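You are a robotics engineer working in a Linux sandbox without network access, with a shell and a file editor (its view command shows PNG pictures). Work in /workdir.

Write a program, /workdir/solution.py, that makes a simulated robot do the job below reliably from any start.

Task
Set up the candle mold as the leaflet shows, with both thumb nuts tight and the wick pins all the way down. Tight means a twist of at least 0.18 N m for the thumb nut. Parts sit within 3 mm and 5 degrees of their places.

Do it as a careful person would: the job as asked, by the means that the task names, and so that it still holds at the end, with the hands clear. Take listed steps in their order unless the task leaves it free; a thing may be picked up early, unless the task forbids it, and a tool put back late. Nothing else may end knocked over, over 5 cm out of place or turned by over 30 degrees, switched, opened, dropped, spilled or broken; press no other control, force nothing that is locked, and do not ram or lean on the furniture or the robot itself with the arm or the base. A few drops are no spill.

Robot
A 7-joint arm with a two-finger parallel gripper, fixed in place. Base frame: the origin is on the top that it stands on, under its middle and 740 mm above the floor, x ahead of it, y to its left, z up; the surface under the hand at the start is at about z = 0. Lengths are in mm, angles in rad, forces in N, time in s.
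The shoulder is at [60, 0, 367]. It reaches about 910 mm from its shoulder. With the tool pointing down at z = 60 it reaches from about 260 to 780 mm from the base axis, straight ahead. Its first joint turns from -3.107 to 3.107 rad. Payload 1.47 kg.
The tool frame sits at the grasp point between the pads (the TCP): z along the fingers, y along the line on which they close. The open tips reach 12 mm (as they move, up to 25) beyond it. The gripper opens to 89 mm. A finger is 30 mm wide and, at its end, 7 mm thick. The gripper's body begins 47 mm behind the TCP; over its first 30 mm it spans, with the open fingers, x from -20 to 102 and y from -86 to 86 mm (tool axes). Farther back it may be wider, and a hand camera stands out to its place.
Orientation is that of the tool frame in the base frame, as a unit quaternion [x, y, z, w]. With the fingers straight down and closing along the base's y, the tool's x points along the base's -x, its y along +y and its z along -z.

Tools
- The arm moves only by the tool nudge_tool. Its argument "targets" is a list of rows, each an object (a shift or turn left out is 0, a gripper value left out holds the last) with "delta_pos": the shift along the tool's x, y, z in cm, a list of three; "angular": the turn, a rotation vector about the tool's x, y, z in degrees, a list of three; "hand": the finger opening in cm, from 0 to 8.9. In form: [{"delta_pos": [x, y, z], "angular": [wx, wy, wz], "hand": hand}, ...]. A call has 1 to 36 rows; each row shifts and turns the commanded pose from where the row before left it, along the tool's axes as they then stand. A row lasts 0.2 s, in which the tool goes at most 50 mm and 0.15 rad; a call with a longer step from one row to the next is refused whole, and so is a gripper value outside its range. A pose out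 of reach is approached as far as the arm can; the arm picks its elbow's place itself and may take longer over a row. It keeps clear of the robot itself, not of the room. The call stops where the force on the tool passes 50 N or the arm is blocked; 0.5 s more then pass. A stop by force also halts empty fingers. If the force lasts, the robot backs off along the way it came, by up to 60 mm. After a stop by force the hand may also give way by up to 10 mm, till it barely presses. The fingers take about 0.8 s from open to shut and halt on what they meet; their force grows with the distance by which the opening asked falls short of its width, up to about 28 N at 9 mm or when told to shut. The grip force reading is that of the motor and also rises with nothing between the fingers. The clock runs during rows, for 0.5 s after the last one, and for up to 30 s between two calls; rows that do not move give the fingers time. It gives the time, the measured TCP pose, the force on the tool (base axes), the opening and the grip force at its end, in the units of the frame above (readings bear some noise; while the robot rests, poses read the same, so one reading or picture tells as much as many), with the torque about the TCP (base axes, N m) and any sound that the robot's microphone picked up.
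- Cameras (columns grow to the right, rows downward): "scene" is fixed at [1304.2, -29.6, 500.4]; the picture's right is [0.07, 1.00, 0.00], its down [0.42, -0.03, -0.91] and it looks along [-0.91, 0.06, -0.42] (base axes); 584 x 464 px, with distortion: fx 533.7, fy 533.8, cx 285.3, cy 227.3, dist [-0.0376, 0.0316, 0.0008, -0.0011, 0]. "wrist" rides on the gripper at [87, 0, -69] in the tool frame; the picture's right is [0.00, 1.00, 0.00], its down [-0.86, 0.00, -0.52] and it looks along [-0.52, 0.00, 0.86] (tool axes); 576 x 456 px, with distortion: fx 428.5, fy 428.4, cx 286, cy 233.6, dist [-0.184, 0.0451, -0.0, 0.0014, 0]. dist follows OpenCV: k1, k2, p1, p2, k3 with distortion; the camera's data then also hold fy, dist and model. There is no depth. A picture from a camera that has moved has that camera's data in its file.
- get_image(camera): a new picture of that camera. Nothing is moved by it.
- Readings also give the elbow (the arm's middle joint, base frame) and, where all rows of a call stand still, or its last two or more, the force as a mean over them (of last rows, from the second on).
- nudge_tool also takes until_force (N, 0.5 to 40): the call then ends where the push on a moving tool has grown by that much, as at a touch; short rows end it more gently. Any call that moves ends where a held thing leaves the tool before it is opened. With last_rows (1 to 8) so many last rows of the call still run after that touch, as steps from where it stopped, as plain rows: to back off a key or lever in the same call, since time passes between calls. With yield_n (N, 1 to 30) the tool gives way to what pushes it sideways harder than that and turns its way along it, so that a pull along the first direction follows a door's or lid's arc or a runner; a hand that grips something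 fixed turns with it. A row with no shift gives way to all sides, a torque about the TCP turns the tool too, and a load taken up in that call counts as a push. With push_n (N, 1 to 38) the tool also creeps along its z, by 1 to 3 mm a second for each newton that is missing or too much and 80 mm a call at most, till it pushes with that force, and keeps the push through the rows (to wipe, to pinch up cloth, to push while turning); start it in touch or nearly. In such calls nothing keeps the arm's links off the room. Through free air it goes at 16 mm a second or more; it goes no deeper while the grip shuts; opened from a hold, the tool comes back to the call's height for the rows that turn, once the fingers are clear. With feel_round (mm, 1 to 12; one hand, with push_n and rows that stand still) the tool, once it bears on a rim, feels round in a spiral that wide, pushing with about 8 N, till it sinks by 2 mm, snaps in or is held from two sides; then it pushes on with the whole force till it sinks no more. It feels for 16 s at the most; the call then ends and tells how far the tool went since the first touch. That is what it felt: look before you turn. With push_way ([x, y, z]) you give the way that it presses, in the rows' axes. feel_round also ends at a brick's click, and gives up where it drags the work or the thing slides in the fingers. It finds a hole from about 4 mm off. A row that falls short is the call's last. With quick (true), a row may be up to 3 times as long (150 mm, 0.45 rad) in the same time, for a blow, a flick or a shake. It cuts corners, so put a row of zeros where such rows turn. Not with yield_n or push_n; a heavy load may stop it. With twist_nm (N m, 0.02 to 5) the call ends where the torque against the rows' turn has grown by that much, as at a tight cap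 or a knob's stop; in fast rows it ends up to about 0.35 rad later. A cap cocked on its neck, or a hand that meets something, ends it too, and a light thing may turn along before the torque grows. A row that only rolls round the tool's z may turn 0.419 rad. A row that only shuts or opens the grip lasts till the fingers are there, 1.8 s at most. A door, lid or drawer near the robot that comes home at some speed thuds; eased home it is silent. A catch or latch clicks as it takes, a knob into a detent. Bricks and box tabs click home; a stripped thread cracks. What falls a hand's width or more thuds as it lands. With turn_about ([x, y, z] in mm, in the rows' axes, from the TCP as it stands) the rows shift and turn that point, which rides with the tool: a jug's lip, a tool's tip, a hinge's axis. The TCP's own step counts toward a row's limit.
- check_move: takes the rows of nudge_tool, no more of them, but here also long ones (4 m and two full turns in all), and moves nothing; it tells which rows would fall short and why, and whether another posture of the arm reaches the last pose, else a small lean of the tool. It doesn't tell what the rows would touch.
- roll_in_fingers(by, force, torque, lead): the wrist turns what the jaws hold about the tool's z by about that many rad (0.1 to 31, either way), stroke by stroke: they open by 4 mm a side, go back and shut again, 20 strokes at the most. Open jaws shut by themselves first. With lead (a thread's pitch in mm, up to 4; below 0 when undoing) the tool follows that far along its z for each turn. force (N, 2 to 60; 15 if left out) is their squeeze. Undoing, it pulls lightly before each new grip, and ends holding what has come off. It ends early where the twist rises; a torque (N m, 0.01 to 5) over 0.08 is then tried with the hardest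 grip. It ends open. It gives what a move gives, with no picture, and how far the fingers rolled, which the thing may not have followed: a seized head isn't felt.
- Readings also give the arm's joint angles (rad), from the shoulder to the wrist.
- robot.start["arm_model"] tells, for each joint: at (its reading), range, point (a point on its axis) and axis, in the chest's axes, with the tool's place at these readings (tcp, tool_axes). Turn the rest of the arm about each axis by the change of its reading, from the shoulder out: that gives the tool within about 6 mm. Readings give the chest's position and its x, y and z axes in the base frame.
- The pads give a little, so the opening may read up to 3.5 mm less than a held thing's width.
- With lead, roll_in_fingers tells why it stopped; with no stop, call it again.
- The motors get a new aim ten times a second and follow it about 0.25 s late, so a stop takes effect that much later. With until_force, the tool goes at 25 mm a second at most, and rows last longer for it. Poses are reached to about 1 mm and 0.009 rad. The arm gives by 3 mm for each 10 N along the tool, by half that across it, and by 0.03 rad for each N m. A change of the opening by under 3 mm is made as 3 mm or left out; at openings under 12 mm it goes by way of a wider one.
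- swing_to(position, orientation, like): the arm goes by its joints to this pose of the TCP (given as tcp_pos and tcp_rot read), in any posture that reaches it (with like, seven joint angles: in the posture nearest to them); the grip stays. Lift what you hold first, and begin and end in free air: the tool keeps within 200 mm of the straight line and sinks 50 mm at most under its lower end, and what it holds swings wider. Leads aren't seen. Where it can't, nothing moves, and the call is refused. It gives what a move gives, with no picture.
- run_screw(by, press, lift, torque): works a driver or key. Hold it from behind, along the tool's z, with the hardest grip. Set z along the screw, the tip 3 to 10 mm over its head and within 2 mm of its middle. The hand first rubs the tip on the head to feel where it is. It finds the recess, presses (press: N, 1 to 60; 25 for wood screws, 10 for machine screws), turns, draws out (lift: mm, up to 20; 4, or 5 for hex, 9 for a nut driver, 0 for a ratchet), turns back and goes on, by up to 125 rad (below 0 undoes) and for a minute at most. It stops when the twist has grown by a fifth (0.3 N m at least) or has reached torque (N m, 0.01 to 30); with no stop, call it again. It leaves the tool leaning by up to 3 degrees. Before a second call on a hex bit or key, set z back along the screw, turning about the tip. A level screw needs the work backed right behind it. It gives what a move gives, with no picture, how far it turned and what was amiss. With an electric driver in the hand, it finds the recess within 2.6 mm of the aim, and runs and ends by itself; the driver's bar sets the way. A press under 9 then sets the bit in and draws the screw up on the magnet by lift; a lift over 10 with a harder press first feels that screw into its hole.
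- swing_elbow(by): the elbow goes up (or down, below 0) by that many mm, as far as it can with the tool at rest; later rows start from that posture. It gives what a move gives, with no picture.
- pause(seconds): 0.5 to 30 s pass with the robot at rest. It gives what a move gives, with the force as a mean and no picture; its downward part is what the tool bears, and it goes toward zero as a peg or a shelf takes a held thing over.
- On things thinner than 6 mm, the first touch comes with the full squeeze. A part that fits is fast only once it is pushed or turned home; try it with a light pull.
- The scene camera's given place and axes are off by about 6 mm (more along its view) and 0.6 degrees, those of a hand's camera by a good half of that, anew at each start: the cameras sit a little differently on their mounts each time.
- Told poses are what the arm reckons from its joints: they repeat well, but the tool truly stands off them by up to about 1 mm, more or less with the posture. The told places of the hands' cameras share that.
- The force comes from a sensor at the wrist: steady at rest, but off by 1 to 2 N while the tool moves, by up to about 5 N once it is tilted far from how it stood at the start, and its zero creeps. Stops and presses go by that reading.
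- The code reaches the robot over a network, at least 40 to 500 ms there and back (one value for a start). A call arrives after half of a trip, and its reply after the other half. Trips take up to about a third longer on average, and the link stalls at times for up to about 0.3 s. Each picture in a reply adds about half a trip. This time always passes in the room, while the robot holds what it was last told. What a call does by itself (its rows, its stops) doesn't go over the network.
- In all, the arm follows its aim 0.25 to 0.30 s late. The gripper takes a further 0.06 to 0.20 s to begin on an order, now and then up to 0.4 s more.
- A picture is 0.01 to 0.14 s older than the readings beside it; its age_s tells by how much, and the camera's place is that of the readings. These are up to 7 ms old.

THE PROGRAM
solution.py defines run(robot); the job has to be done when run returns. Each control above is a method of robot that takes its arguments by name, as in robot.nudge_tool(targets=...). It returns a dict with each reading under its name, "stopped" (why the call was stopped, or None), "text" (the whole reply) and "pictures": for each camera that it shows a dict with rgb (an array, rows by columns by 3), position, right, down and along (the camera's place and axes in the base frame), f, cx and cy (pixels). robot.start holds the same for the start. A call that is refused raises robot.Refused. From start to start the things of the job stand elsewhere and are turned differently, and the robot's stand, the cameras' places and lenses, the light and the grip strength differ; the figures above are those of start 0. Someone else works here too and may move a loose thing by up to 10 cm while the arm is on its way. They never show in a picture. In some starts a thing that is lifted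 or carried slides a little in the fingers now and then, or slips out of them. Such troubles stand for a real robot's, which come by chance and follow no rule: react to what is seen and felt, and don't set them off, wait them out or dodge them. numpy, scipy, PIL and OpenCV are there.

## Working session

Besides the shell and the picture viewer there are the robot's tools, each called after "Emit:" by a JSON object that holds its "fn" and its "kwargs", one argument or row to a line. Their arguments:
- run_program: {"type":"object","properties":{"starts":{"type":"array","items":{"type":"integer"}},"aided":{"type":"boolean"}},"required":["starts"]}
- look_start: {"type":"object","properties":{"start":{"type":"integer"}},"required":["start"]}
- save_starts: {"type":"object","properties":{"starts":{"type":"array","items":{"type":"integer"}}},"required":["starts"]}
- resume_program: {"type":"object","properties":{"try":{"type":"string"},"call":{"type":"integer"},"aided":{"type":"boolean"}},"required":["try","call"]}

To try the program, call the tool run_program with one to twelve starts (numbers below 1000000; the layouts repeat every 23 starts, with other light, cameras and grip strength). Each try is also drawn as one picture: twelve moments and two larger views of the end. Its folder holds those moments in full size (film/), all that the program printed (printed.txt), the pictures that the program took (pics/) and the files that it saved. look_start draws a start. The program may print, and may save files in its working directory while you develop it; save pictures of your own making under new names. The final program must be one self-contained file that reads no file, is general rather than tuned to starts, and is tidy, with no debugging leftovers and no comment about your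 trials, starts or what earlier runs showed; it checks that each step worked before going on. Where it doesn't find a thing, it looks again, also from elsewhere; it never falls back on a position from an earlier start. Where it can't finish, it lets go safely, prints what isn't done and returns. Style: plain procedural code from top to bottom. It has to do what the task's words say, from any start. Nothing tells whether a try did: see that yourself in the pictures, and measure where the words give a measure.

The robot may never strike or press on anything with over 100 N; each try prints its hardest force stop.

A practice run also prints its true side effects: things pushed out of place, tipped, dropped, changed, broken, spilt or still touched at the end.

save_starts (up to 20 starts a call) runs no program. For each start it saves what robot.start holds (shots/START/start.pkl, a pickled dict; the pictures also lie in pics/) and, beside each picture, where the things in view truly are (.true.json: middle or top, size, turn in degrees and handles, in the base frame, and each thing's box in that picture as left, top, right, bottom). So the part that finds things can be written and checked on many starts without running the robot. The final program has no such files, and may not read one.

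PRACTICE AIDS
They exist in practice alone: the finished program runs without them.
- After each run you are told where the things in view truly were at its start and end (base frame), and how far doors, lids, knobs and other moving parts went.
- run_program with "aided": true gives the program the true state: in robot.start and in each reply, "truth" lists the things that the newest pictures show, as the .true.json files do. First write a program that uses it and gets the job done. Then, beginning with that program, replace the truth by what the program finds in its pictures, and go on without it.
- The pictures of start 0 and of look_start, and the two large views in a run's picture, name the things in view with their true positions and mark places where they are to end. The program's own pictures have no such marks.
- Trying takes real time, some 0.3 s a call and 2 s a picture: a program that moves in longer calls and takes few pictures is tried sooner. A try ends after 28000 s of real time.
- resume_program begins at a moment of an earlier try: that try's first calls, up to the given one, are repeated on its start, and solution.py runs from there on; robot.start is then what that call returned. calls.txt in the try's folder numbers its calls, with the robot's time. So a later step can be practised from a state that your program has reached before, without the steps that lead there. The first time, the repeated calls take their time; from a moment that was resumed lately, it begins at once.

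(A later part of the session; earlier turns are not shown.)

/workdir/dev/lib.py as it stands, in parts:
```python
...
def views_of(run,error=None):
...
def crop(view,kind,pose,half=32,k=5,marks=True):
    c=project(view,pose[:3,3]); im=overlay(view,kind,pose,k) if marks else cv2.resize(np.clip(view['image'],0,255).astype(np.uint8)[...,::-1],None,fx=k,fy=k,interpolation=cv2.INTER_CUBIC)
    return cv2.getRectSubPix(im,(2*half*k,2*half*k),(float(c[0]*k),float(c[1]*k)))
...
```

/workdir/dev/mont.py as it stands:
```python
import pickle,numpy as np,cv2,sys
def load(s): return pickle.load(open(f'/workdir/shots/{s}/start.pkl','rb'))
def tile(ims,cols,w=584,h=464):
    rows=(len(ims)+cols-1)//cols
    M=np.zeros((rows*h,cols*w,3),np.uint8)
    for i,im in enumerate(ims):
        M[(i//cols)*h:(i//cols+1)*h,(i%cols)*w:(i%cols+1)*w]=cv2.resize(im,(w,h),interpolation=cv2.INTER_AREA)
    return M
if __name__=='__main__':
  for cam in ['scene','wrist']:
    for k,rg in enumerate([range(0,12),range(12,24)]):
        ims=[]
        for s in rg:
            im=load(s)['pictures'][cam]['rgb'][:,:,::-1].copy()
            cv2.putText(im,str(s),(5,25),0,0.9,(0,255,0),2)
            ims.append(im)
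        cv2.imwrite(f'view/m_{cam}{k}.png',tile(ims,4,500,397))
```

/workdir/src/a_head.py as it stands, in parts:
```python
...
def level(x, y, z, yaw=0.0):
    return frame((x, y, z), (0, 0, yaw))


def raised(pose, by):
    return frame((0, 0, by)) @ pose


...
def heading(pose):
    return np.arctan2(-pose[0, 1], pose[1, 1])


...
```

```bash
cd /workdir && for s in 5 6 23; do echo "#### $s"; sed -n '/== 5/,$p' runs/017_start$s/trace.txt | grep -v 'down [1-6][0-9]' | grep -v 'peck.*True' | cut -c1-150; done; echo; echo '#### 2'; head -50 runs/017_start2/trace.txt | cut -c1-170
```

```text
#### 5
[137] == 5 t 278.60
[137]   plan first pin 2.13 tilt -0.15 at [2.09 0.   4.95] rolls 0.05 0.08
[140]   check every row is in reach
[141]   seen [-1.4  -0.09 -0.  ] [-0. -0. -0.]
[146]   gripped 16.00 moved [-0.04  0.2   0.38] off [ 0.06 -0.05  0.23] fit 0.61
[151]   in hand 0.82
[165]   peck -1 0 [-1.08 -0.34] -> [-1.08 -0.34] -5.03 False [-0.4, -0.7, 0.3]
[171]   peck 0 0 [-0.3  -0.27] -> [-0.73 -0.13] -5.03 False [-0.3, -0.9, 0.5]
[176]   peck 1 0 [0.63 0.09] -> [ 0.06 -0.05] -5.52 False [-0.4, -0.9, 0.4]
[181]   peck 2 0 [1.62 0.23] -> [1.56 0.17] -5.32 False [-0.3, -0.8, 0.4]
[187]   peck 3 0 [2.76 0.27] -> [1.76 0.28] -5.81 False [-0.2, -1.0, 0.3]
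[203]   peck 0.31 -2.01 [ 0.04 -2.05] -> [ 0.04 -1.77] -5.23 False [-0.3, -0.8, 0.0]
[206]   peck 0.31 -1.01 [-0.16 -0.84] -> [-0.59 -1.26] -5.63 False [0.3, -0.7, 0.2]
[213]   peck 0.31 0.99 [0.14 0.87] -> [-0.36  1.08] -5.52 False [0.0, -0.5, 0.1]
[217]   peck 0.31 1.99 [-0.21  1.79] -> [-0.57  1.72] -5.52 False [0.1, -0.6, -0.1]
[224]   peck 0.31 2.99 [-0.22  3.39] -> [-0.02  2.43] -4.93 False [1.4, -0.9, 0.8]
[225]   centre 0.01 0.21
[230]   straight [-0.1, -0.7, -0.1]
[240]   down 7.98 False [0.0, -0.5, -0.1]
[241]   down 2.48 False [0.1, -0.3, 0.3]
[242]   down -0.82 False [-0.6, -1.2, 7.4]
[243]   down -1.03 True [1.0, 0.0, 0.5]
[244]   down -1.02 True [0.5, -0.3, 0.7]
[245]   down -3.23 True [-0.5, -1.1, 1.6]
[249]   confirm first pin [ 1.46 -0.33 -0.24] 4.10 fit 0.97 1.00
[249] == 6 t 494.00
[249]   plan second pin 2.18 tilt -0.15 at [2.09 0.   4.95] rolls 0.02 0.19
[252]   check every row is in reach
[253]   seen [-0.35  0.3  -0.  ] [-0. -0. -0.]
[258]   gripped 16.00 moved [ 0.35 -0.27  0.55] off [-0.77 -0.28  1.09] fit 0.82
[263]   in hand 0.90
[277]   peck -1 0 [-0.69  0.07] -> [-0.2   0.14] -5.25 False [0.1, -0.3, -0.4]
[280]   peck 0 0 [0.37 0.28] -> [0.72 0.35] -5.45 False [-0.4, -0.4, -0.3]
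[286]   peck 1 0 [ 1.29 -0.05] -> [1.22 0.02] -5.45 False [-0.3, -0.7, -0.1]
[289]   peck 2 0 [2.56 0.21] -> [2.77 0.13] -5.95 False [-0.4, -0.7, -0.1]
[295]   peck 3 0 [3.54 0.19] -> [ 2.89 -0.13] -6.05 False [-0.3, -0.9, -0.3]
[298]   peck 4 0 [ 4.31 -0.01] -> [ 4.58 -0.57] -6.15 False [-0.4, -1.0, -0.3]
[302]   peck 5 0 [ 5.38 -0.21] -> [ 6.42 -0.7 ] -5.56 False [-0.5, -0.8, -0.1]
[314]   peck 2.63 -1.11 [ 3.17 -1.11] -> [ 3.11 -1.17] -5.74 False [0.0, -0.6, 0.0]
[328]   centre 2.69 -0.24
[332]   straight [0.9, 0.2, 15.9]
[333]   down 74.83 False [1.5, 1.1, 18.5]
[342]   down 8.07 False [-1.4, -1.9, -0.5]
[343]   down 2.57 False [-1.5, -1.8, 1.0]
[344]   down -2.82 False [-3.5, -4.0, 4.7]
[345]   down -2.83 True [-1.5, -1.6, 1.2]
[346]   down -2.83 True [-1.3, -1.1, 0.9]
[347]   down -2.83 True [-1.5, -1.5, 1.8]
[351]   confirm second pin [ 1.7 -0.8 -0.2] 8.98 fit 0.95 1.00
#### 6
[129] == 5 t 235.50
[129]   plan first pin 1.84 tilt 0.00 at [0.   0.   2.99] rolls -0.12 -0.12
[132]   check every row is in reach
[133]   seen [-0.42  1.8   0.  ] [-0.  0.  0.]
[138]   gripped 15.50 moved [-0.85 -0.7   0.  ] off [-0.9  -0.55 -1.31] fit 0.57
[143]   in hand 0.61
[143]   slid? [0.72 0.11 0.79] [ -2.06 -42.23   0.03] 0.75
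[154]   peck -2 0 [-1.74  0.36] -> [-1.93  0.47] -5.70 False [-0.1, 0.0, -0.3]
[157]   peck -1 0 [-1.01  0.31] -> [-0.89  0.5 ] -5.20 False [-0.2, -0.5, 0.0]
[160]   peck 0 0 [-0.25  0.19] -> [0.11 0.17] -5.30 False [-0.2, -0.5, -0.1]
[164]   peck 1 0 [ 0.62 -0.11] -> [0.92 0.18] -5.40 False [-0.4, -0.5, 0.0]
[168]   peck 2 0 [ 1.5  -0.23] -> [1.22 0.41] -5.20 False [-0.3, -0.4, -0.1]
[171]   peck 3 0 [ 2.76 -0.43] -> [2.52 0.35] -5.30 False [-0.6, -0.5, 0.0]
[175]   peck 4 0 [ 4.21 -0.13] -> [3.97 0.07] -5.10 False [-0.4, -0.5, -0.1]
[178]   peck 5 0 [ 5.37 -0.15] -> [4.98 0.31] -5.10 False [-0.4, -0.5, -0.2]
[200]   centre 1.36 0.31
[204]   straight [-0.1, 0.7, 16.5]
[205]   down 77.37 False [0.9, 1.9, 22.6]
[206]   down 71.47 False [1.1, 3.2, 22.8]
[214]   down 2.88 False [-0.1, -1.8, 1.3]
[218]   confirm first pin [ 0. -0.  0.] -0.00 fit 0.00 1.00
[218] == 6 t 387.90
[218]   plan second pin 1.82 tilt 0.00 at [0.   0.   2.99] rolls -0.10 -0.00
[221]   check every row is in reach
[222]   seen [-0.12 -0.27  0.  ] [ 0.  0. -0.]
[227]   gripped 15.80 moved [-0.51 -0.77 -0.07] off [-0.05 -0.82 -1.18] fit 0.63
[232]   in hand 0.68
[253]   peck 0 0 [0.02 0.32] -> [-0.61  0.11] -4.88 False [0.0, -0.6, -0.1]
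[256]   peck 1 0 [0.64 0.08] -> [ 0.72 -0.12] -5.08 False [-0.1, -0.6, -0.1]
[259]   peck 2 0 [1.98 0.14] -> [1.93 0.63] -5.18 False [-0.2, -0.8, 0.1]
[274]   peck 0.68 -1.80 [ 0.42 -1.69] -> [ 1.18 -0.86] -5.08 False [-1.5, 0.5, 0.3]
[277]   peck 0.68 -0.80 [ 1.13 -0.99] -> [ 0.99 -0.84] -4.77 False [0.1, -0.6, 0.0]
[280]   peck 0.68 1.20 [1.06 1.19] -> [1.13 1.12] -5.07 False [0.0, -0.5, -0.2]
[284]   peck 0.68 2.20 [0.22 1.94] -> [0.51 1.94] -5.37 False [0.0, -0.6, 0.1]
[287]   peck 0.68 3.20 [0.51 2.93] -> [0.86 3.  ] -5.67 False [0.1, -0.6, 0.1]
[288]   centre 0.84 0.62
[292]   straight [0.1, -0.6, -0.2]
[302]   down 8.42 False [-0.1, -0.5, -0.3]
[303]   down 2.72 False [0.0, -0.7, -0.1]
[304]   down -0.68 False [-1.6, -1.9, 6.6]
[305]   down -0.88 True [-0.1, -0.4, 0.5]
[306]   down -0.98 True [0.3, 0.1, 0.6]
[307]   down -4.98 True [0.2, 0.3, 0.8]
[311]   confirm second pin [ 2.5   0.76 -0.44] -11.94 fit 0.94 1.00
#### 23
[124] == 5 t 226.10
[124]   plan first pin 1.82 tilt 0.00 at [0.   0.   2.99] rolls -0.11 0.02
[127]   check every row is in reach
[128]   seen [-1.12  0.8  -0.  ] [-0.  0.  0.]
[133]   gripped 15.70 moved [-0.94 -0.64  0.02] off [-1.23 -0.81 -1.39] fit 0.82
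[138]   in hand 0.84
[140]   peck -5 0 [-4.75 -0.28] -> [-4.6  -0.11] -4.58 False [0.0, 0.0, -0.1]
[143]   peck -4 0 [-4.04 -0.36] -> [-3.87 -0.1 ] -4.88 False [0.2, 0.1, 0.0]
[146]   peck -3 0 [-2.83 -0.43] -> [-3.05 -0.52] -4.78 False [-0.1, 0.2, -0.2]
[150]   peck -2 0 [-1.93 -0.27] -> [-2.13 -0.22] -4.68 False [0.2, 0.1, -0.2]
[153]   peck -1 0 [-1.48  0.28] -> [-1.27 -0.09] -5.38 False [0.4, 0.1, -0.5]
[156]   peck 0 0 [-0.2   0.04] -> [-1.07  0.34] -5.17 False [-0.1, 0.4, -0.1]
[183]   peck -2.66 -1.12 [-2.24 -1.24] -> [-2.51 -1.48] -5.48 False [0.2, 0.5, -0.6]
[186]   peck -2.66 0.88 [-2.5   0.53] -> [-2.42  0.82] -4.68 False [0.5, 0.4, -0.4]
[193]   centre -2.61 -0.17
[198]   straight [0.2, 0.1, -0.4]
[208]   down 9.07 False [0.2, -0.1, -0.2]
[209]   down 3.36 False [0.9, 0.9, 0.1]
[210]   down -1.23 False [-0.8, 0.8, 5.0]
[211]   down -1.53 True [0.7, 1.1, 0.3]
[212]   down -1.73 True [0.4, 1.1, 0.4]
[213]   down -4.54 True [-1.2, 0.2, 2.3]
[217]   confirm first pin [ 2.25 -0.18 -0.08] 2.54 fit 0.93 1.00
[217] == 6 t 386.30
[217]   plan second pin 2.18 tilt 0.15 at [-2.09  0.    4.95] rolls -0.08 -0.55
[220]   check every row is in reach
[221]   seen [ 0.05 -0.06  0.  ] [ 0. -0.  0.]
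[226]   gripped 15.70 moved [-0.59 -1.26 -0.04] off [-0.49 -1.1   0.21] fit 0.59
[231]   in hand 0.62
[231]   slid? [-0.62  0.14 -0.25] [ -1.04 -33.92  -0.05] 0.74
[247]   peck -2 0 [-1.52  0.32] -> [-1.38  0.18] -5.14 False [0.1, -0.3, 0.1]
[253]   peck -1 0 [-0.97  0.31] -> [-0.76  0.24] -5.54 False [0.3, 0.1, -0.8]
[256]   peck 0 0 [0.51 0.09] -> [0.59 0.31] -5.64 False [0.1, -0.5, -0.3]
[262]   peck 1 0 [0.96 0.69] -> [1.38 0.42] -4.75 False [0.3, -1.4, 0.2]
[266]   peck 2 0 [1.78 0.04] -> [ 2.29 -0.2 ] -5.45 False [-0.1, -0.9, -0.3]
[270]   peck 3 0 [3.07 0.46] -> [ 3.71 -0.35] -4.95 False [0.3, -0.4, -0.4]
[274]   peck 4 0 [ 4.54 -0.05] -> [ 4.4  -0.59] -5.55 False [-0.1, -0.7, -0.4]
[280]   peck 5 0 [5.38 0.06] -> [ 5.14 -0.25] -5.14 False [0.4, -1.8, -0.1]
[304]   centre 1.92 -0.03
[309]   straight [-0.9, 2.0, 14.4]
[319]   down 7.99 False [0.0, 0.4, -0.5]
[320]   down 2.30 False [1.2, 0.4, 0.1]
[321]   down -1.51 False [-0.9, 0.2, 6.4]
[322]   down -1.49 True [0.8, 1.0, 0.2]
[323]   down -1.69 True [0.9, 0.3, 0.5]
[324]   down -2.89 True [-0.8, 0.1, 1.6]
[328]   confirm second pin [ 2.75 -0.57  0.03] 7.74 fit 0.89 1.00

#### 2
[15] mold [ 489.9  -146.91] -44.88 [2.74 0.18 4.08] [-6.46 -0.06  0.84] 0.98
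[29]   found first nut [ 401.63 -221.4 ] -0.00
[29]   found first pin [ 693.54 -291.95] -20.22
[29]   found square tube [ 313.43 -244.97] 29.01
[29]   found second pin [ 729.85 -329.27] 52.75
[29]   found third pin [ 768.84 -366.66] 19.26
[29]   found hexagonal tube [550.9  -67.95] 35.85
[29]   found second nut [ 613.34 -386.69] 0.07
[29]   found bridge [ 212.61 -117.7 ] -122.65
[29]   found round tube [227.46 136.99] 0.00
[29] == 0 t 42.10
[29]   plan bridge inf
[29]   plan bridge 4.70 tilt 0.54 at [-89.82   0.    17.53] rolls -2.08 -0.69
[32]   check every row is in reach
[33]   seen [ 0.29 -0.13  0.  ] [-0.  0. -0.]
[38]   gripped 25.90 moved [ 0.5  -0.16  0.49] off [2.92 0.02 0.67] fit 0.71
[43]   in hand 0.79
[44] !! the bridge slipped out of the fingers
[46] == 1 t 87.40
[46]   plan round tube 1.27 tilt -0.30 at [ 1.81  0.   -6.96] rolls -0.10 0.01
[49]   check every row is in reach
[50]   seen [ 0.41 -1.43  0.  ] [ 0.  0. -0.]
[55]   gripped 49.30 moved [ 0.44 -0.03  0.68] off [-0.29 -0.09 -0.18] fit 0.99
[60]   in hand 0.81
[64]   in hand 0.86
[64]   seat 0 0 0.78 [-0.1, 0.7, 0.0]
[68]   confirm round tube [0.55 0.11 0.71] 0.24 fit 1.00 1.00
[68] == 2 t 123.80
[68]   plan square tube 0.11 tilt 0.00 at [ 0.    0.   -9.95] rolls 0.30 0.45
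[71]   check every row is in reach
[72]   seen [-0.3   0.47  0.  ] [ 0.  0. -0.]
[77]   gripped 46.70 moved [-0.16 -0.32  0.6 ] off [-0.07 -0.49  0.76] fit 0.99
[79] !! a move was stopped: stopped in row 4: the held thing left the tool; the commanded pose is now the measured one
[83]   confirm square tube [-3.32 -3.64  0.  ] -0.28 fit 0.14 0.96
[96]   found first pin [ 693.48 -291.97] -20.68
[96]   found second pin [ 729.82 -329.21] 51.91
[96]   found third pin [ 768.76 -366.49] 19.98
[96]   found hexagonal tube [550.55 -67.91] 35.59
[96]   found first nut [ 612.97 -386.74] -0.00
[96]   found second nut [ 402.18 -221.87] -10.46
[96]   found bridge [ 404.71 -409.08] -15.52
[138] !! the square tube was not found
[142]   confirm square tube [-3.03 -3.86  0.  ] 0.08 fit 0.15 1.00
[155]   found first pin [ 693.67 -292.28] -18.31
[155]   found second pin [ 729.91 -329.48] 52.18
[155]   found third pin [ 768.93 -366.92] 20.09
[155]   found hexagonal tube [550.69 -68.06] 35.65
[155]   found first nut [ 613.18 -387.08] -0.00
[155]   found second nut [ 401.36 -220.99] -2.57
[155]   found bridge [ 404.38 -409.01] -15.52
```

```bash
cd /workdir && cat dev/calls.py dev/tt.py dev/lib.py && python3 dev/calls.py runs/017_start2 36 47 && python3 dev/calls.py runs/017_start2 75 83; ls runs; grep -l -e 'slipped' -e 'left the tool' runs/*/trace.txt; grep -e 'slid?' runs/01[4-7]*/trace.txt | cut -c1-150
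```

```text
import pickle,sys,numpy as np
np.set_printoptions(suppress=True,precision=2,linewidth=220)
L=pickle.load(open(sys.argv[1]+'/log.pkl','rb'))
a,b=(int(sys.argv[2]),int(sys.argv[3])) if len(sys.argv)>2 else (0,len(L))
for i,(n,arg,r) in list(enumerate(L))[a:b]:
    arg=dict(arg); t=arg.pop('targets',None); arg.pop('position',0); arg.pop('orientation',0); arg.pop('like',0)
    if 'tcp_pos' in r: print(i,n[:5],len(t) if t else '',arg or '','t',r['time_s'],r['tcp_pos'],'F',r['ft_force'],'w',r['grip_width'],*(['j',np.array(r['joint angles']),r['elbow']] if len(sys.argv)<5 else []),r['stopped'] or '')
    elif n=='check_move': print(i,n,r['text'][:150])
    else: print(i,n)
from lib import *
run,a,b,name=sys.argv[1],int(sys.argv[2]),int(sys.argv[3]),sys.argv[4]
L=pickle.load(open(run+'/log.pkl','rb')); last=None
for i,(n,arg,r) in list(enumerate(L))[a:b]:
    if 'tcp_pos' in r: last=r
    if last is None: continue
    c=[t for t in r.get('truth',[]) if name in t['name']]
    t=min(c,key=lambda t:np.hypot(*(np.array(t['centre'][:2])-last['tcp_pos'][:2]))) if c else None
    print(i,n[:5],len(arg.get('targets',[])),last['tcp_pos'],'w',last['grip_width'],'F',last['ft_force'],*( [t['centre'],'yaw',t['yaw'],'tilt',t['tilt']] if t else []),(r.get('stopped') or '')[:60],r.get('heard',''))
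import glob,json,pickle,sys,time,os
import numpy as np, cv2
np.set_printoptions(suppress=True,precision=2,linewidth=200)
exec(''.join(open(f).read() for f in sorted(glob.glob('/workdir/src/[a-y]_*.py'))))
trace=print; checkpoint=lambda *a:None
def loadpic(f):
    j=json.load(open(f[:-4]+'.json')); j['rgb']=cv2.imread(f)[:,:,::-1].copy(); return j
def start(s): return pickle.load(open(f'/workdir/shots/{s}/start.pkl','rb'))
NAMES={'round mold tube':'round tube','square mold tube':'square tube','hexagonal mold tube':'hexagonal tube','wick bridge':'bridge','wick pin':'pin','thumb nut':'nut'}
def truth(s): return [(NAMES[t['name']],np.array(t['centre']),t['yaw']) for t in json.load(open(f'/workdir/shots/{s%23}/pics/000_scene.true.json'))['things'] if t['name'] in NAMES]
def overlay(view,kind,pose,k=2,reach=2):
    im=cv2.resize(np.clip(view['image'],0,255).astype(np.uint8)[...,::-1],None,fx=k,fy=k,interpolation=cv2.INTER_CUBIC)
    e=find_edges(view,kind,pose,reach); m=misfit(view,pose,e)
    for p,f,r in zip(project(view,carry(pose,e[0])),e[3],m):
        cv2.circle(im,(int((p[0]+.5)*k*4-2),int((p[1]+.5)*k*4-2)),4,(0,255,0) if f and abs(r)<.9 else (255,0,255),-1,cv2.LINE_AA,2)
    return im
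def views_of(run,error=None):
    L=pickle.load(open(run+'/log.pkl','rb')); fs=sorted(glob.glob(run+'/pics/*_wrist.png'))[1:]
    if error is None: error=pickle.load(open(run+'/cal.pkl','rb'))[1]
    out=[]; last=None; k=0
    for i,(n,a,r) in enumerate(L):
        if 'tcp_pos' in r: last=r
        if n=='get_image' and a['camera']=='wrist':
            p=dict(r['pictures']['wrist']); p['rgb']=cv2.imread(fs[k])[:,:,::-1].copy(); v=make_view(p); v['file']=fs[k]; k+=1
            v['pose']=v['told']@error; v['tool']=frame(last['tcp_pos'],Rotation.from_quat(last['tcp_rot']).as_rotvec()); v['fingers']=hand_boxes(last['grip_width'])[:8]; v['call']=i; v['truth']=r.get('truth'); v['opening']=last['grip_width']
            out.append(v)
    return out
def crop(view,kind,pose,half=32,k=5,marks=True):
    c=project(view,pose[:3,3]); im=overlay(view,kind,pose,k) if marks else cv2.resize(np.clip(view['image'],0,255).astype(np.uint8)[...,::-1],None,fx=k,fy=k,interpolation=cv2.INTER_CUBIC)
    return cv2.getRectSubPix(im,(2*half*k,2*half*k),(float(c[0]*k),float(c[1]*k)))
sys.path.insert(0,'/workdir/dev')
from mont import tile
36 nudge 1  t 75.8 [163.4, -195.3, 31.7] F [0.4, 0.0, 0.2] w 25.9 j [-1.33  0.38  0.02  2.71  0.76  0.57 -3.06] [99.0, -152.0, 620.0] 
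37 get_image
38 nudge 3  t 77.1 [163.2, -194.4, 51.2] F [0.2, 0.4, -0.4] w 25.9 j [-1.31  0.28 -0.01  2.75  0.7   0.62 -3.  ] [94.1, -128.0, 634.1] 
39 nudge 4  t 78.5 [163.4, -194.7, 167.2] F [0.2, 0.2, -0.5] w 25.9 j [-1.31 -0.21 -0.1   2.8   0.4   1.   -2.69] [51.9, 9.0, 663.9] 
40 swing   t 80.4 [316.0, -382.8, 167.0] F [-0.4, -0.2, -0.1] w 25.9 j [-1.43  0.16  0.41  2.47  1.2   0.32 -1.87] [94.0, -89.9, 649.0] 
41 nudge 4  t 81.8 [316.3, -382.6, 141.2] F [-0.2, 0.3, -0.3] w 25.9 j [-1.43  0.25  0.43  2.44  1.32  0.27 -2.01] [99.0, -115.2, 639.0] 
42 get_image
43 nudge 25 {'until_force': 4} t 84.6 [316.6, -382.3, 95.2] F [-0.3, 0.7, 0.0] w 0.0 j [-1.44  0.42  0.44  2.37  1.56  0.2  -2.3 ] [104.0, -158.1, 615.0] stopped in row 12: the held thing left the tool; the commanded pose is now the measured one
44 nudge 1  t 85.8 [316.7, -382.6, 95.3] F [-0.3, 0.3, 0.6] w 12.2 j [-1.44  0.42  0.44  2.37  1.56  0.2  -2.3 ] [104.0, -158.1, 615.0] 
45 nudge 5  t 87.4 [316.0, -382.3, 165.8] F [-0.6, 0.6, 0.5] w 12.2 j [-1.4   0.16  0.39  2.47  1.22  0.32 -1.89] [95.9, -91.2, 648.0] 
46 swing   t 90.7 [228.7, 138.1, 194.9] F [0.0, -0.3, -0.1] w 12.2 j [ 0.76 -0.41 -0.06  2.82 -0.05  1.03 -0.04] [12.0, -50.0, 657.0] 
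75 nudge 1  t 138.9 [313.8, -244.3, 55.9] F [-0.3, -0.4, 0.2] w 46.7 j [-0.76  0.33 -0.    2.65  0.01  0.17  0.29] [164.1, -99.0, 627.8] 
76 get_image
77 nudge 3  t 140.2 [313.2, -244.4, 76.1] F [-0.3, -0.4, -1.0] w 46.7 j [-0.76  0.25 -0.01  2.67  0.01  0.23  0.29] [147.9, -84.0, 638.0] 
78 nudge 4  t 141.7 [314.0, -244.7, 188.7] F [-0.2, -0.5, 0.2] w 0.0 j [-0.74 -0.14 -0.02  2.65 -0.    0.63  0.3 ] [66.0, -7.9, 665.0] stopped in row 4: the held thing left the tool; the commanded pose is now the measured one
79 nudge 1  t 142.9 [313.9, -244.6, 188.4] F [0.1, -0.3, -0.2] w 12.2 j [-0.74 -0.14 -0.02  2.65 -0.    0.63  0.3 ] [67.0, -7.9, 665.0] 
80 swing   t 144.2 [494.9, -147.4, 242.8] F [-0.4, -0.1, 0.3] w 12.2 j [-0.48 -0.07  0.15  2.47  0.02  0.47 -0.02] [92.9, -8.0, 663.0] 
81 nudge 3  t 145.4 [494.1, -148.2, 242.9] F [-0.7, 0.0, 0.1] w 12.2 j [-0.48 -0.07  0.15  2.47  0.02  0.47 -0.02] [92.1, -8.0, 663.2] 
82 get_image
002_start1
004_start0
005_start0
006_start0
007_start0
008_start0
009_start0
010_start18
010_start20
010_start23
010_start7
011_start1
011_start10
011_start20
011_start25
011_start32
011_start35
012_start23
013_start10
013_start23
014_start0
014_start1
015_start1
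016_start1
016_start2
016_start3
016_start4
016_start5
016_start6
017_start1
017_start2
017_start23
017_start3
017_start5
017_start6
runs/016_start4/trace.txt
runs/017_start2/trace.txt
runs/017_start23/trace.txt:[231]   slid? [-0.62  0.14 -0.25] [ -1.04 -33.92  -0.05] 0.74
runs/017_start3/trace.txt:[65]   slid? [ 0.08 -0.22 -3.4 ] [ 2.51 -4.01  2.33] 0.91
runs/017_start6/trace.txt:[94]   slid? [ 1.8  -0.73 -0.22] [-3.81  3.23 -0.23] 1.00
runs/017_start6/trace.txt:[143]   slid? [0.72 0.11 0.79] [ -2.06 -42.23   0.03] 0.75
```

View /workdir/runs/017_start2/film.png

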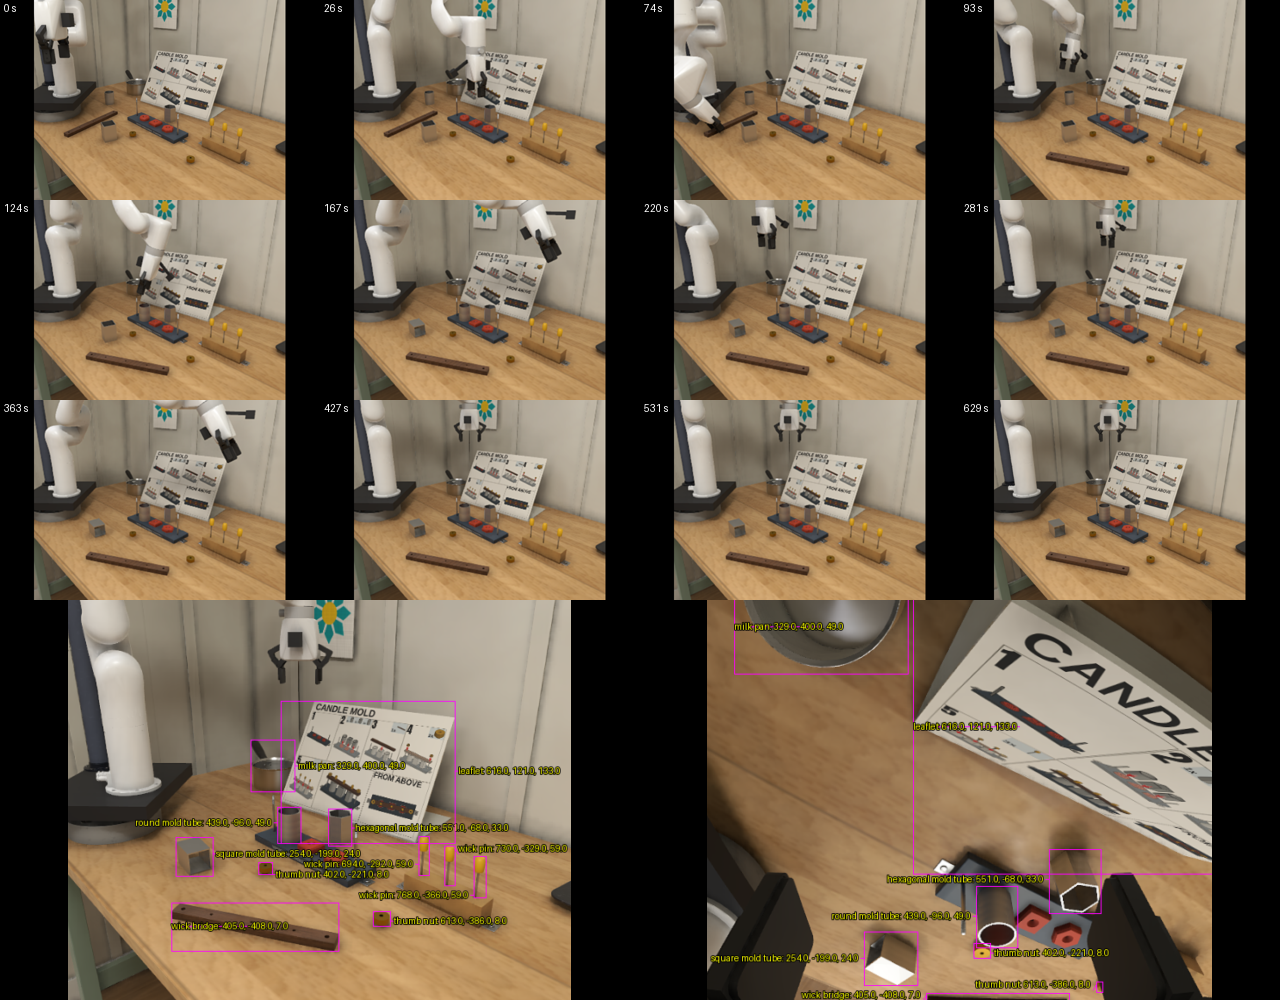

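```bash
cd /workdir && cat runs/016_start4/trace.txt | cut -c1-160 | tail -30; python3 - <<'E'
import pickle,glob
for f in sorted(glob.glob('runs/*/log.pkl')):
    L=pickle.load(open(f,'rb'))
    held=0;last=None;tot=0
    for i,(n,a,r) in enumerate(L):
        if 'tcp_pos' in r:
            if r.get('stopped') and 'left' in r['stopped'] or r.get('heard'): print(f,i,n,r['time_s'],r['tcp_pos'],r['grip_width'],r.get('stopped'),r.get('heard'))
E
```

```text
[165]   plan second nut tilt 0 offset 0 cost 2.27 rolls -0.03 -0.09
[168]   check every row is in reach
[169]   seen [ 0.02 -0.11 -0.  ] 0.00
[174]   gripped 26.40 moved [0.68 0.44 0.84] off [0.74 0.44 0.36] fit 0.91 0.92 [0.5, 0.4, 0.2]
[179]   in hand [-0.22 -0.44  0.05] 0.89 slid [-1.03 -0.5  -0.77] [ 0.25 15.77 -0.01] 0.92
[180]    roll -3.11 [293.1 327.1 152.7] [0.5, 0.1, -0.6] -3.06 None
[182]    roll 6.40 [293.2 325.4 128.2] [-1.2, -3.2, 4.5] 3.09 None
[182]   nut turned [-1.57 -0.95  5.24]
[183]   nut pulled True 5.24 [-0.4, -4.0, 1.2]
[185]    roll -3.20 [292.9 326.9 128. ] [0.5, 0.1, -0.2] 0.01 None
[187]   rolled 18.50 7 None [293.5 325.8 125.1] [0.3, -0.1, -0.1] 442.20
[188]   rolled 15.71 6 None [293.2 325.5 122. ] [0.5, 0.1, -0.1] 507.90
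[189]   rolled 5.79 3 None [293.5 324.7 121. ] [0.5, 0.2, -0.2] 537.70
[190]   rolled -4.00 2 None [292.8 325.3 121.8] [0.6, 0.1, -0.2] 549.90
[193]   nut at [ 0.59  1.88 -0.19] 110.81 0.90 1.00
[194] == 7 t 553.50
[198]   rolled 17.79 8 None [293.2 575.3 126.4] [0.5, 0.2, -0.2] 634.20
[199]   rolled 9.69 7 the twist at the wrist rose to the torque asked for [292.8 575.2 124.2] [0.4, 0.0, -0.2] 702.00
[202]   nut at [-0.4   0.35 -6.28] 104.72 0.27 1.00
[203] == 8 t 705.80
[207]   rolled 2.63 3 the twist at the wrist rose to the torque asked for [293.3 325.1 124.7] [0.5, 0.4, -0.3] 729.80
[210]   nut at [0.47 1.03 0.71] 111.71 1.00 1.00
[211] == 9 t 733.50
[215]   rolled 0.00 0 the jaws are shut, and hold nothing [301.9 570.6 138.3] [0.3, -0.2, 0.3] 743.20
[218]   nut at [ 0.11  0.15 -0.34] 110.66 0.09 1.00
[219] == 10 t 747.20
[219]   plan first pin tilt 0 offset 0 cost 1.81 rolls 0.06 -0.02
[222]   check every row is in reach
[223]   seen [ 2.81 -1.57  0.  ] 0.00
[228]   gripped 16.00 moved [-3.81  0.75 -1.76] off [-3.77  0.41 -3.16] fit 0.32 0.74 [0.9, -0.4, 0.3]Traceback (most recent call last):
  File "<stdin>", line 5, in <module>
ValueError: too many values to unpack (expected 3)
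```

```bash
cd /workdir && python3 - <<'E'
import pickle,glob
for f in sorted(glob.glob('runs/01[1-7]*/log.pkl')):
    L=pickle.load(open(f,'rb'))
    held=0;last=None;tot=0
    for i,c in enumerate(L):
        n,a,r=c[:3]
        if 'tcp_pos' in r:
            if r.get('stopped') and 'left' in r['stopped'] or r.get('heard'): print(f,i,n,r['time_s'],r['tcp_pos'],r['grip_width'],r.get('stopped'),r.get('heard'))
E
python3 dev/tt.py runs/017_start6 198 219 pin; tail -5 runs/016_start4/trace.txt
```

```text
runs/013_start23/log.pkl 129 nudge_tool 241.3 [622.8, 45.0, 164.0] 0.0 stopped in row 4: the held thing left the tool; the commanded pose is now the measured one thud
runs/016_start2/log.pkl 235 nudge_tool 712.2 [441.4, -97.7, 228.2] 29.4 None thud
runs/016_start4/log.pkl 155 nudge_tool 313.4 [301.8, 569.7, 123.6] 24.8 stopped in row 18: the held thing left the tool; the commanded pose is now the measured one None
runs/017_start2/log.pkl 43 nudge_tool 84.6 [316.6, -382.3, 95.2] 0.0 stopped in row 12: the held thing left the tool; the commanded pose is now the measured one None
runs/017_start2/log.pkl 78 nudge_tool 141.7 [314.0, -244.7, 188.7] 0.0 stopped in row 4: the held thing left the tool; the commanded pose is now the measured one None
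runs/017_start6/log.pkl 214 nudge_tool 384.8 [284.8, 300.3, 129.1] 30.0 None thud, thud
198 nudge 8 [276.8, 295.2, 205.8] w 15.5 F [0.1, -0.4, 0.4] [277.0, 294.0, 149.0] yaw 17.0 tilt 3 stopped in row 5: the force on the tool changed by as much a 
199 nudge 1 [276.7, 295.3, 209.3] w 15.5 F [0.0, -0.4, 0.0] [277.0, 293.0, 152.0] yaw 17.0 tilt 3  
200 nudge 5 [278.7, 294.0, 208.2] w 15.5 F [-0.1, -0.4, 0.0] [279.0, 292.0, 151.0] yaw 17.0 tilt 3  
201 get_i 0 [278.7, 294.0, 208.2] w 15.5 F [-0.1, -0.4, 0.0] [279.0, 293.0, 151.0] yaw 17.0 tilt 3  
202 nudge 13 [278.8, 293.9, 205.6] w 15.5 F [0.1, -0.2, 0.7] [279.0, 292.0, 149.0] yaw 17.0 tilt 3 stopped in row 5: the force on the tool changed by as much a 
203 nudge 8 [281.6, 296.4, 204.8] w 15.5 F [-0.1, 0.7, 16.5] [280.0, 294.0, 148.0] yaw 16.0 tilt 6  
204 nudge 4 [283.3, 298.6, 203.7] w 15.5 F [0.9, 1.9, 22.6] [281.0, 295.0, 148.0] yaw 15.0 tilt 8  
205 nudge 4 [283.7, 299.2, 197.8] w 15.2 F [1.1, 3.2, 22.8] [282.0, 296.0, 148.0] yaw 14.0 tilt 9  
206 nudge 4 [284.4, 300.6, 193.7] w 15.2 F [2.0, 4.2, 24.8] [282.0, 297.0, 147.0] yaw 14.0 tilt 11  
207 nudge 4 [284.8, 300.9, 187.2] w 15.2 F [2.6, 4.6, 24.6] [283.0, 297.0, 147.0] yaw 14.0 tilt 14  
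208 nudge 4 [285.6, 301.8, 181.7] w 15.2 F [3.4, 5.4, 24.4] [283.0, 297.0, 147.0] yaw 14.0 tilt 16  
209 nudge 4 [285.9, 302.4, 175.8] w 14.9 F [4.2, 6.0, 24.1] [284.0, 298.0, 146.0] yaw 13.0 tilt 18  
210 nudge 4 [281.9, 296.0, 159.6] w 16.5 F [1.5, 2.3, 9.8] [282.0, 296.0, 146.0] yaw 13.0 tilt 17  
211 nudge 4 [280.8, 294.9, 152.0] w 5.3 F [-0.2, -1.0, 1.5] [282.0, 296.0, 145.0] yaw 12.0 tilt 21 stopped in row 4: the force on the tool changed by as much a 
212 nudge 20 [284.4, 299.9, 149.0] w 5.3 F [-0.2, -0.8, 1.4] [284.0, 300.0, 144.0] yaw 11.0 tilt 26 stopped in row 13: the force on the tool changed by as much  
213 nudge 20 [284.9, 300.3, 129.2] w 5.3 F [-0.1, -1.8, 1.3] [283.0, 297.0, 127.0] yaw 9.0 tilt 35  
214 nudge 1 [284.8, 300.3, 129.1] w 30.0 F [0.0, -0.3, 0.2] [377.0, 466.0, 8.0] yaw -33.0 tilt 90  thud, thud
215 nudge 3 [284.6, 300.1, 150.8] w 30.0 F [0.2, -0.3, 0.3] [377.0, 466.0, 8.0] yaw -33.0 tilt 90  
216 nudge 5 [284.5, 299.6, 166.2] w 30.0 F [-0.2, -0.2, 0.1] [377.0, 466.0, 8.0] yaw -33.0 tilt 90  
217 get_i 0 [284.5, 299.6, 166.2] w 30.0 F [-0.2, -0.2, 0.1] [377.0, 466.0, 8.0] yaw -33.0 tilt 90  
218 swing 0 [648.5, 333.6, 244.2] w 30.0 F [0.2, -0.5, -0.1] [649.0, 333.0, 59.0] yaw 0.0 tilt 1  
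[219] == 10 t 747.20
[219]   plan first pin tilt 0 offset 0 cost 1.81 rolls 0.06 -0.02
[222]   check every row is in reach
[223]   seen [ 2.81 -1.57  0.  ] 0.00
[228]   gripped 16.00 moved [-3.81  0.75 -1.76] off [-3.77  0.41 -3.16] fit 0.32 0.74 [0.9, -0.4, 0.3]
```

```bash
cd /workdir && cat > dev/t11.py <<'E'
from lib import *
ims=[]
for run,calls in (('runs/017_start1',(141,226,326)),('runs/017_start3',(127,211,306)),('runs/017_start6',(137,226,310))):
    V={v['call']:v for v in views_of(run)}
    for c in calls:
        v=V[c]; ts=[t for t in v['truth'] if 'pin' in t['name']]
        t=min(ts,key=lambda t:np.hypot(*(np.array(t['centre'][:2])-v['tool'][:2,3])))
        pose=level(t['centre'][0],t['centre'][1],t['centre'][2]+52.5,heading(v['tool']))
        print(c,t['centre'],t['tilt'],np.linalg.norm(v['pose'][:3,3]-pose[:3,3]))
        ims.append(crop(v,'pin',raised(pose,0),half=55,k=3))
cv2.imwrite('view/z.png',tile(ims,3))
E
python3 dev/t11.py; cat dev/mont.py
```

```text
141 [380.0, -93.0, 59.0] 2 108.12879508787113
226 [476.0, 60.0, 69.0] 2 138.1889435817699
326 [527.0, 111.0, 69.0] 2 137.98192013528515
127 [334.0, 203.0, 59.0] 2 109.188631795187
211 [294.0, 379.0, 69.0] 2 139.57737653844973
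306 [294.0, 450.0, 69.0] 2 138.3615956887075
137 [597.0, 334.0, 59.0] 1 116.79329139383876
226 [649.0, 333.0, 59.0] 1 116.68945562995806
310 [351.0, 294.0, 69.0] 2 146.70927174320337
import pickle,numpy as np,cv2,sys
def load(s): return pickle.load(open(f'/workdir/shots/{s}/start.pkl','rb'))
def tile(ims,cols,w=584,h=464):
    rows=(len(ims)+cols-1)//cols
    M=np.zeros((rows*h,cols*w,3),np.uint8)
    for i,im in enumerate(ims):
        M[(i//cols)*h:(i//cols+1)*h,(i%cols)*w:(i%cols+1)*w]=cv2.resize(im,(w,h),interpolation=cv2.INTER_AREA)
    return M
if __name__=='__main__':
  for cam in ['scene','wrist']:
    for k,rg in enumerate([range(0,12),range(12,24)]):
        ims=[]
        for s in rg:
            im=load(s)['pictures'][cam]['rgb'][:,:,::-1].copy()
            cv2.putText(im,str(s),(5,25),0,0.9,(0,255,0),2)
            ims.append(im)
        cv2.imwrite(f'view/m_{cam}{k}.png',tile(ims,4,500,397))
```

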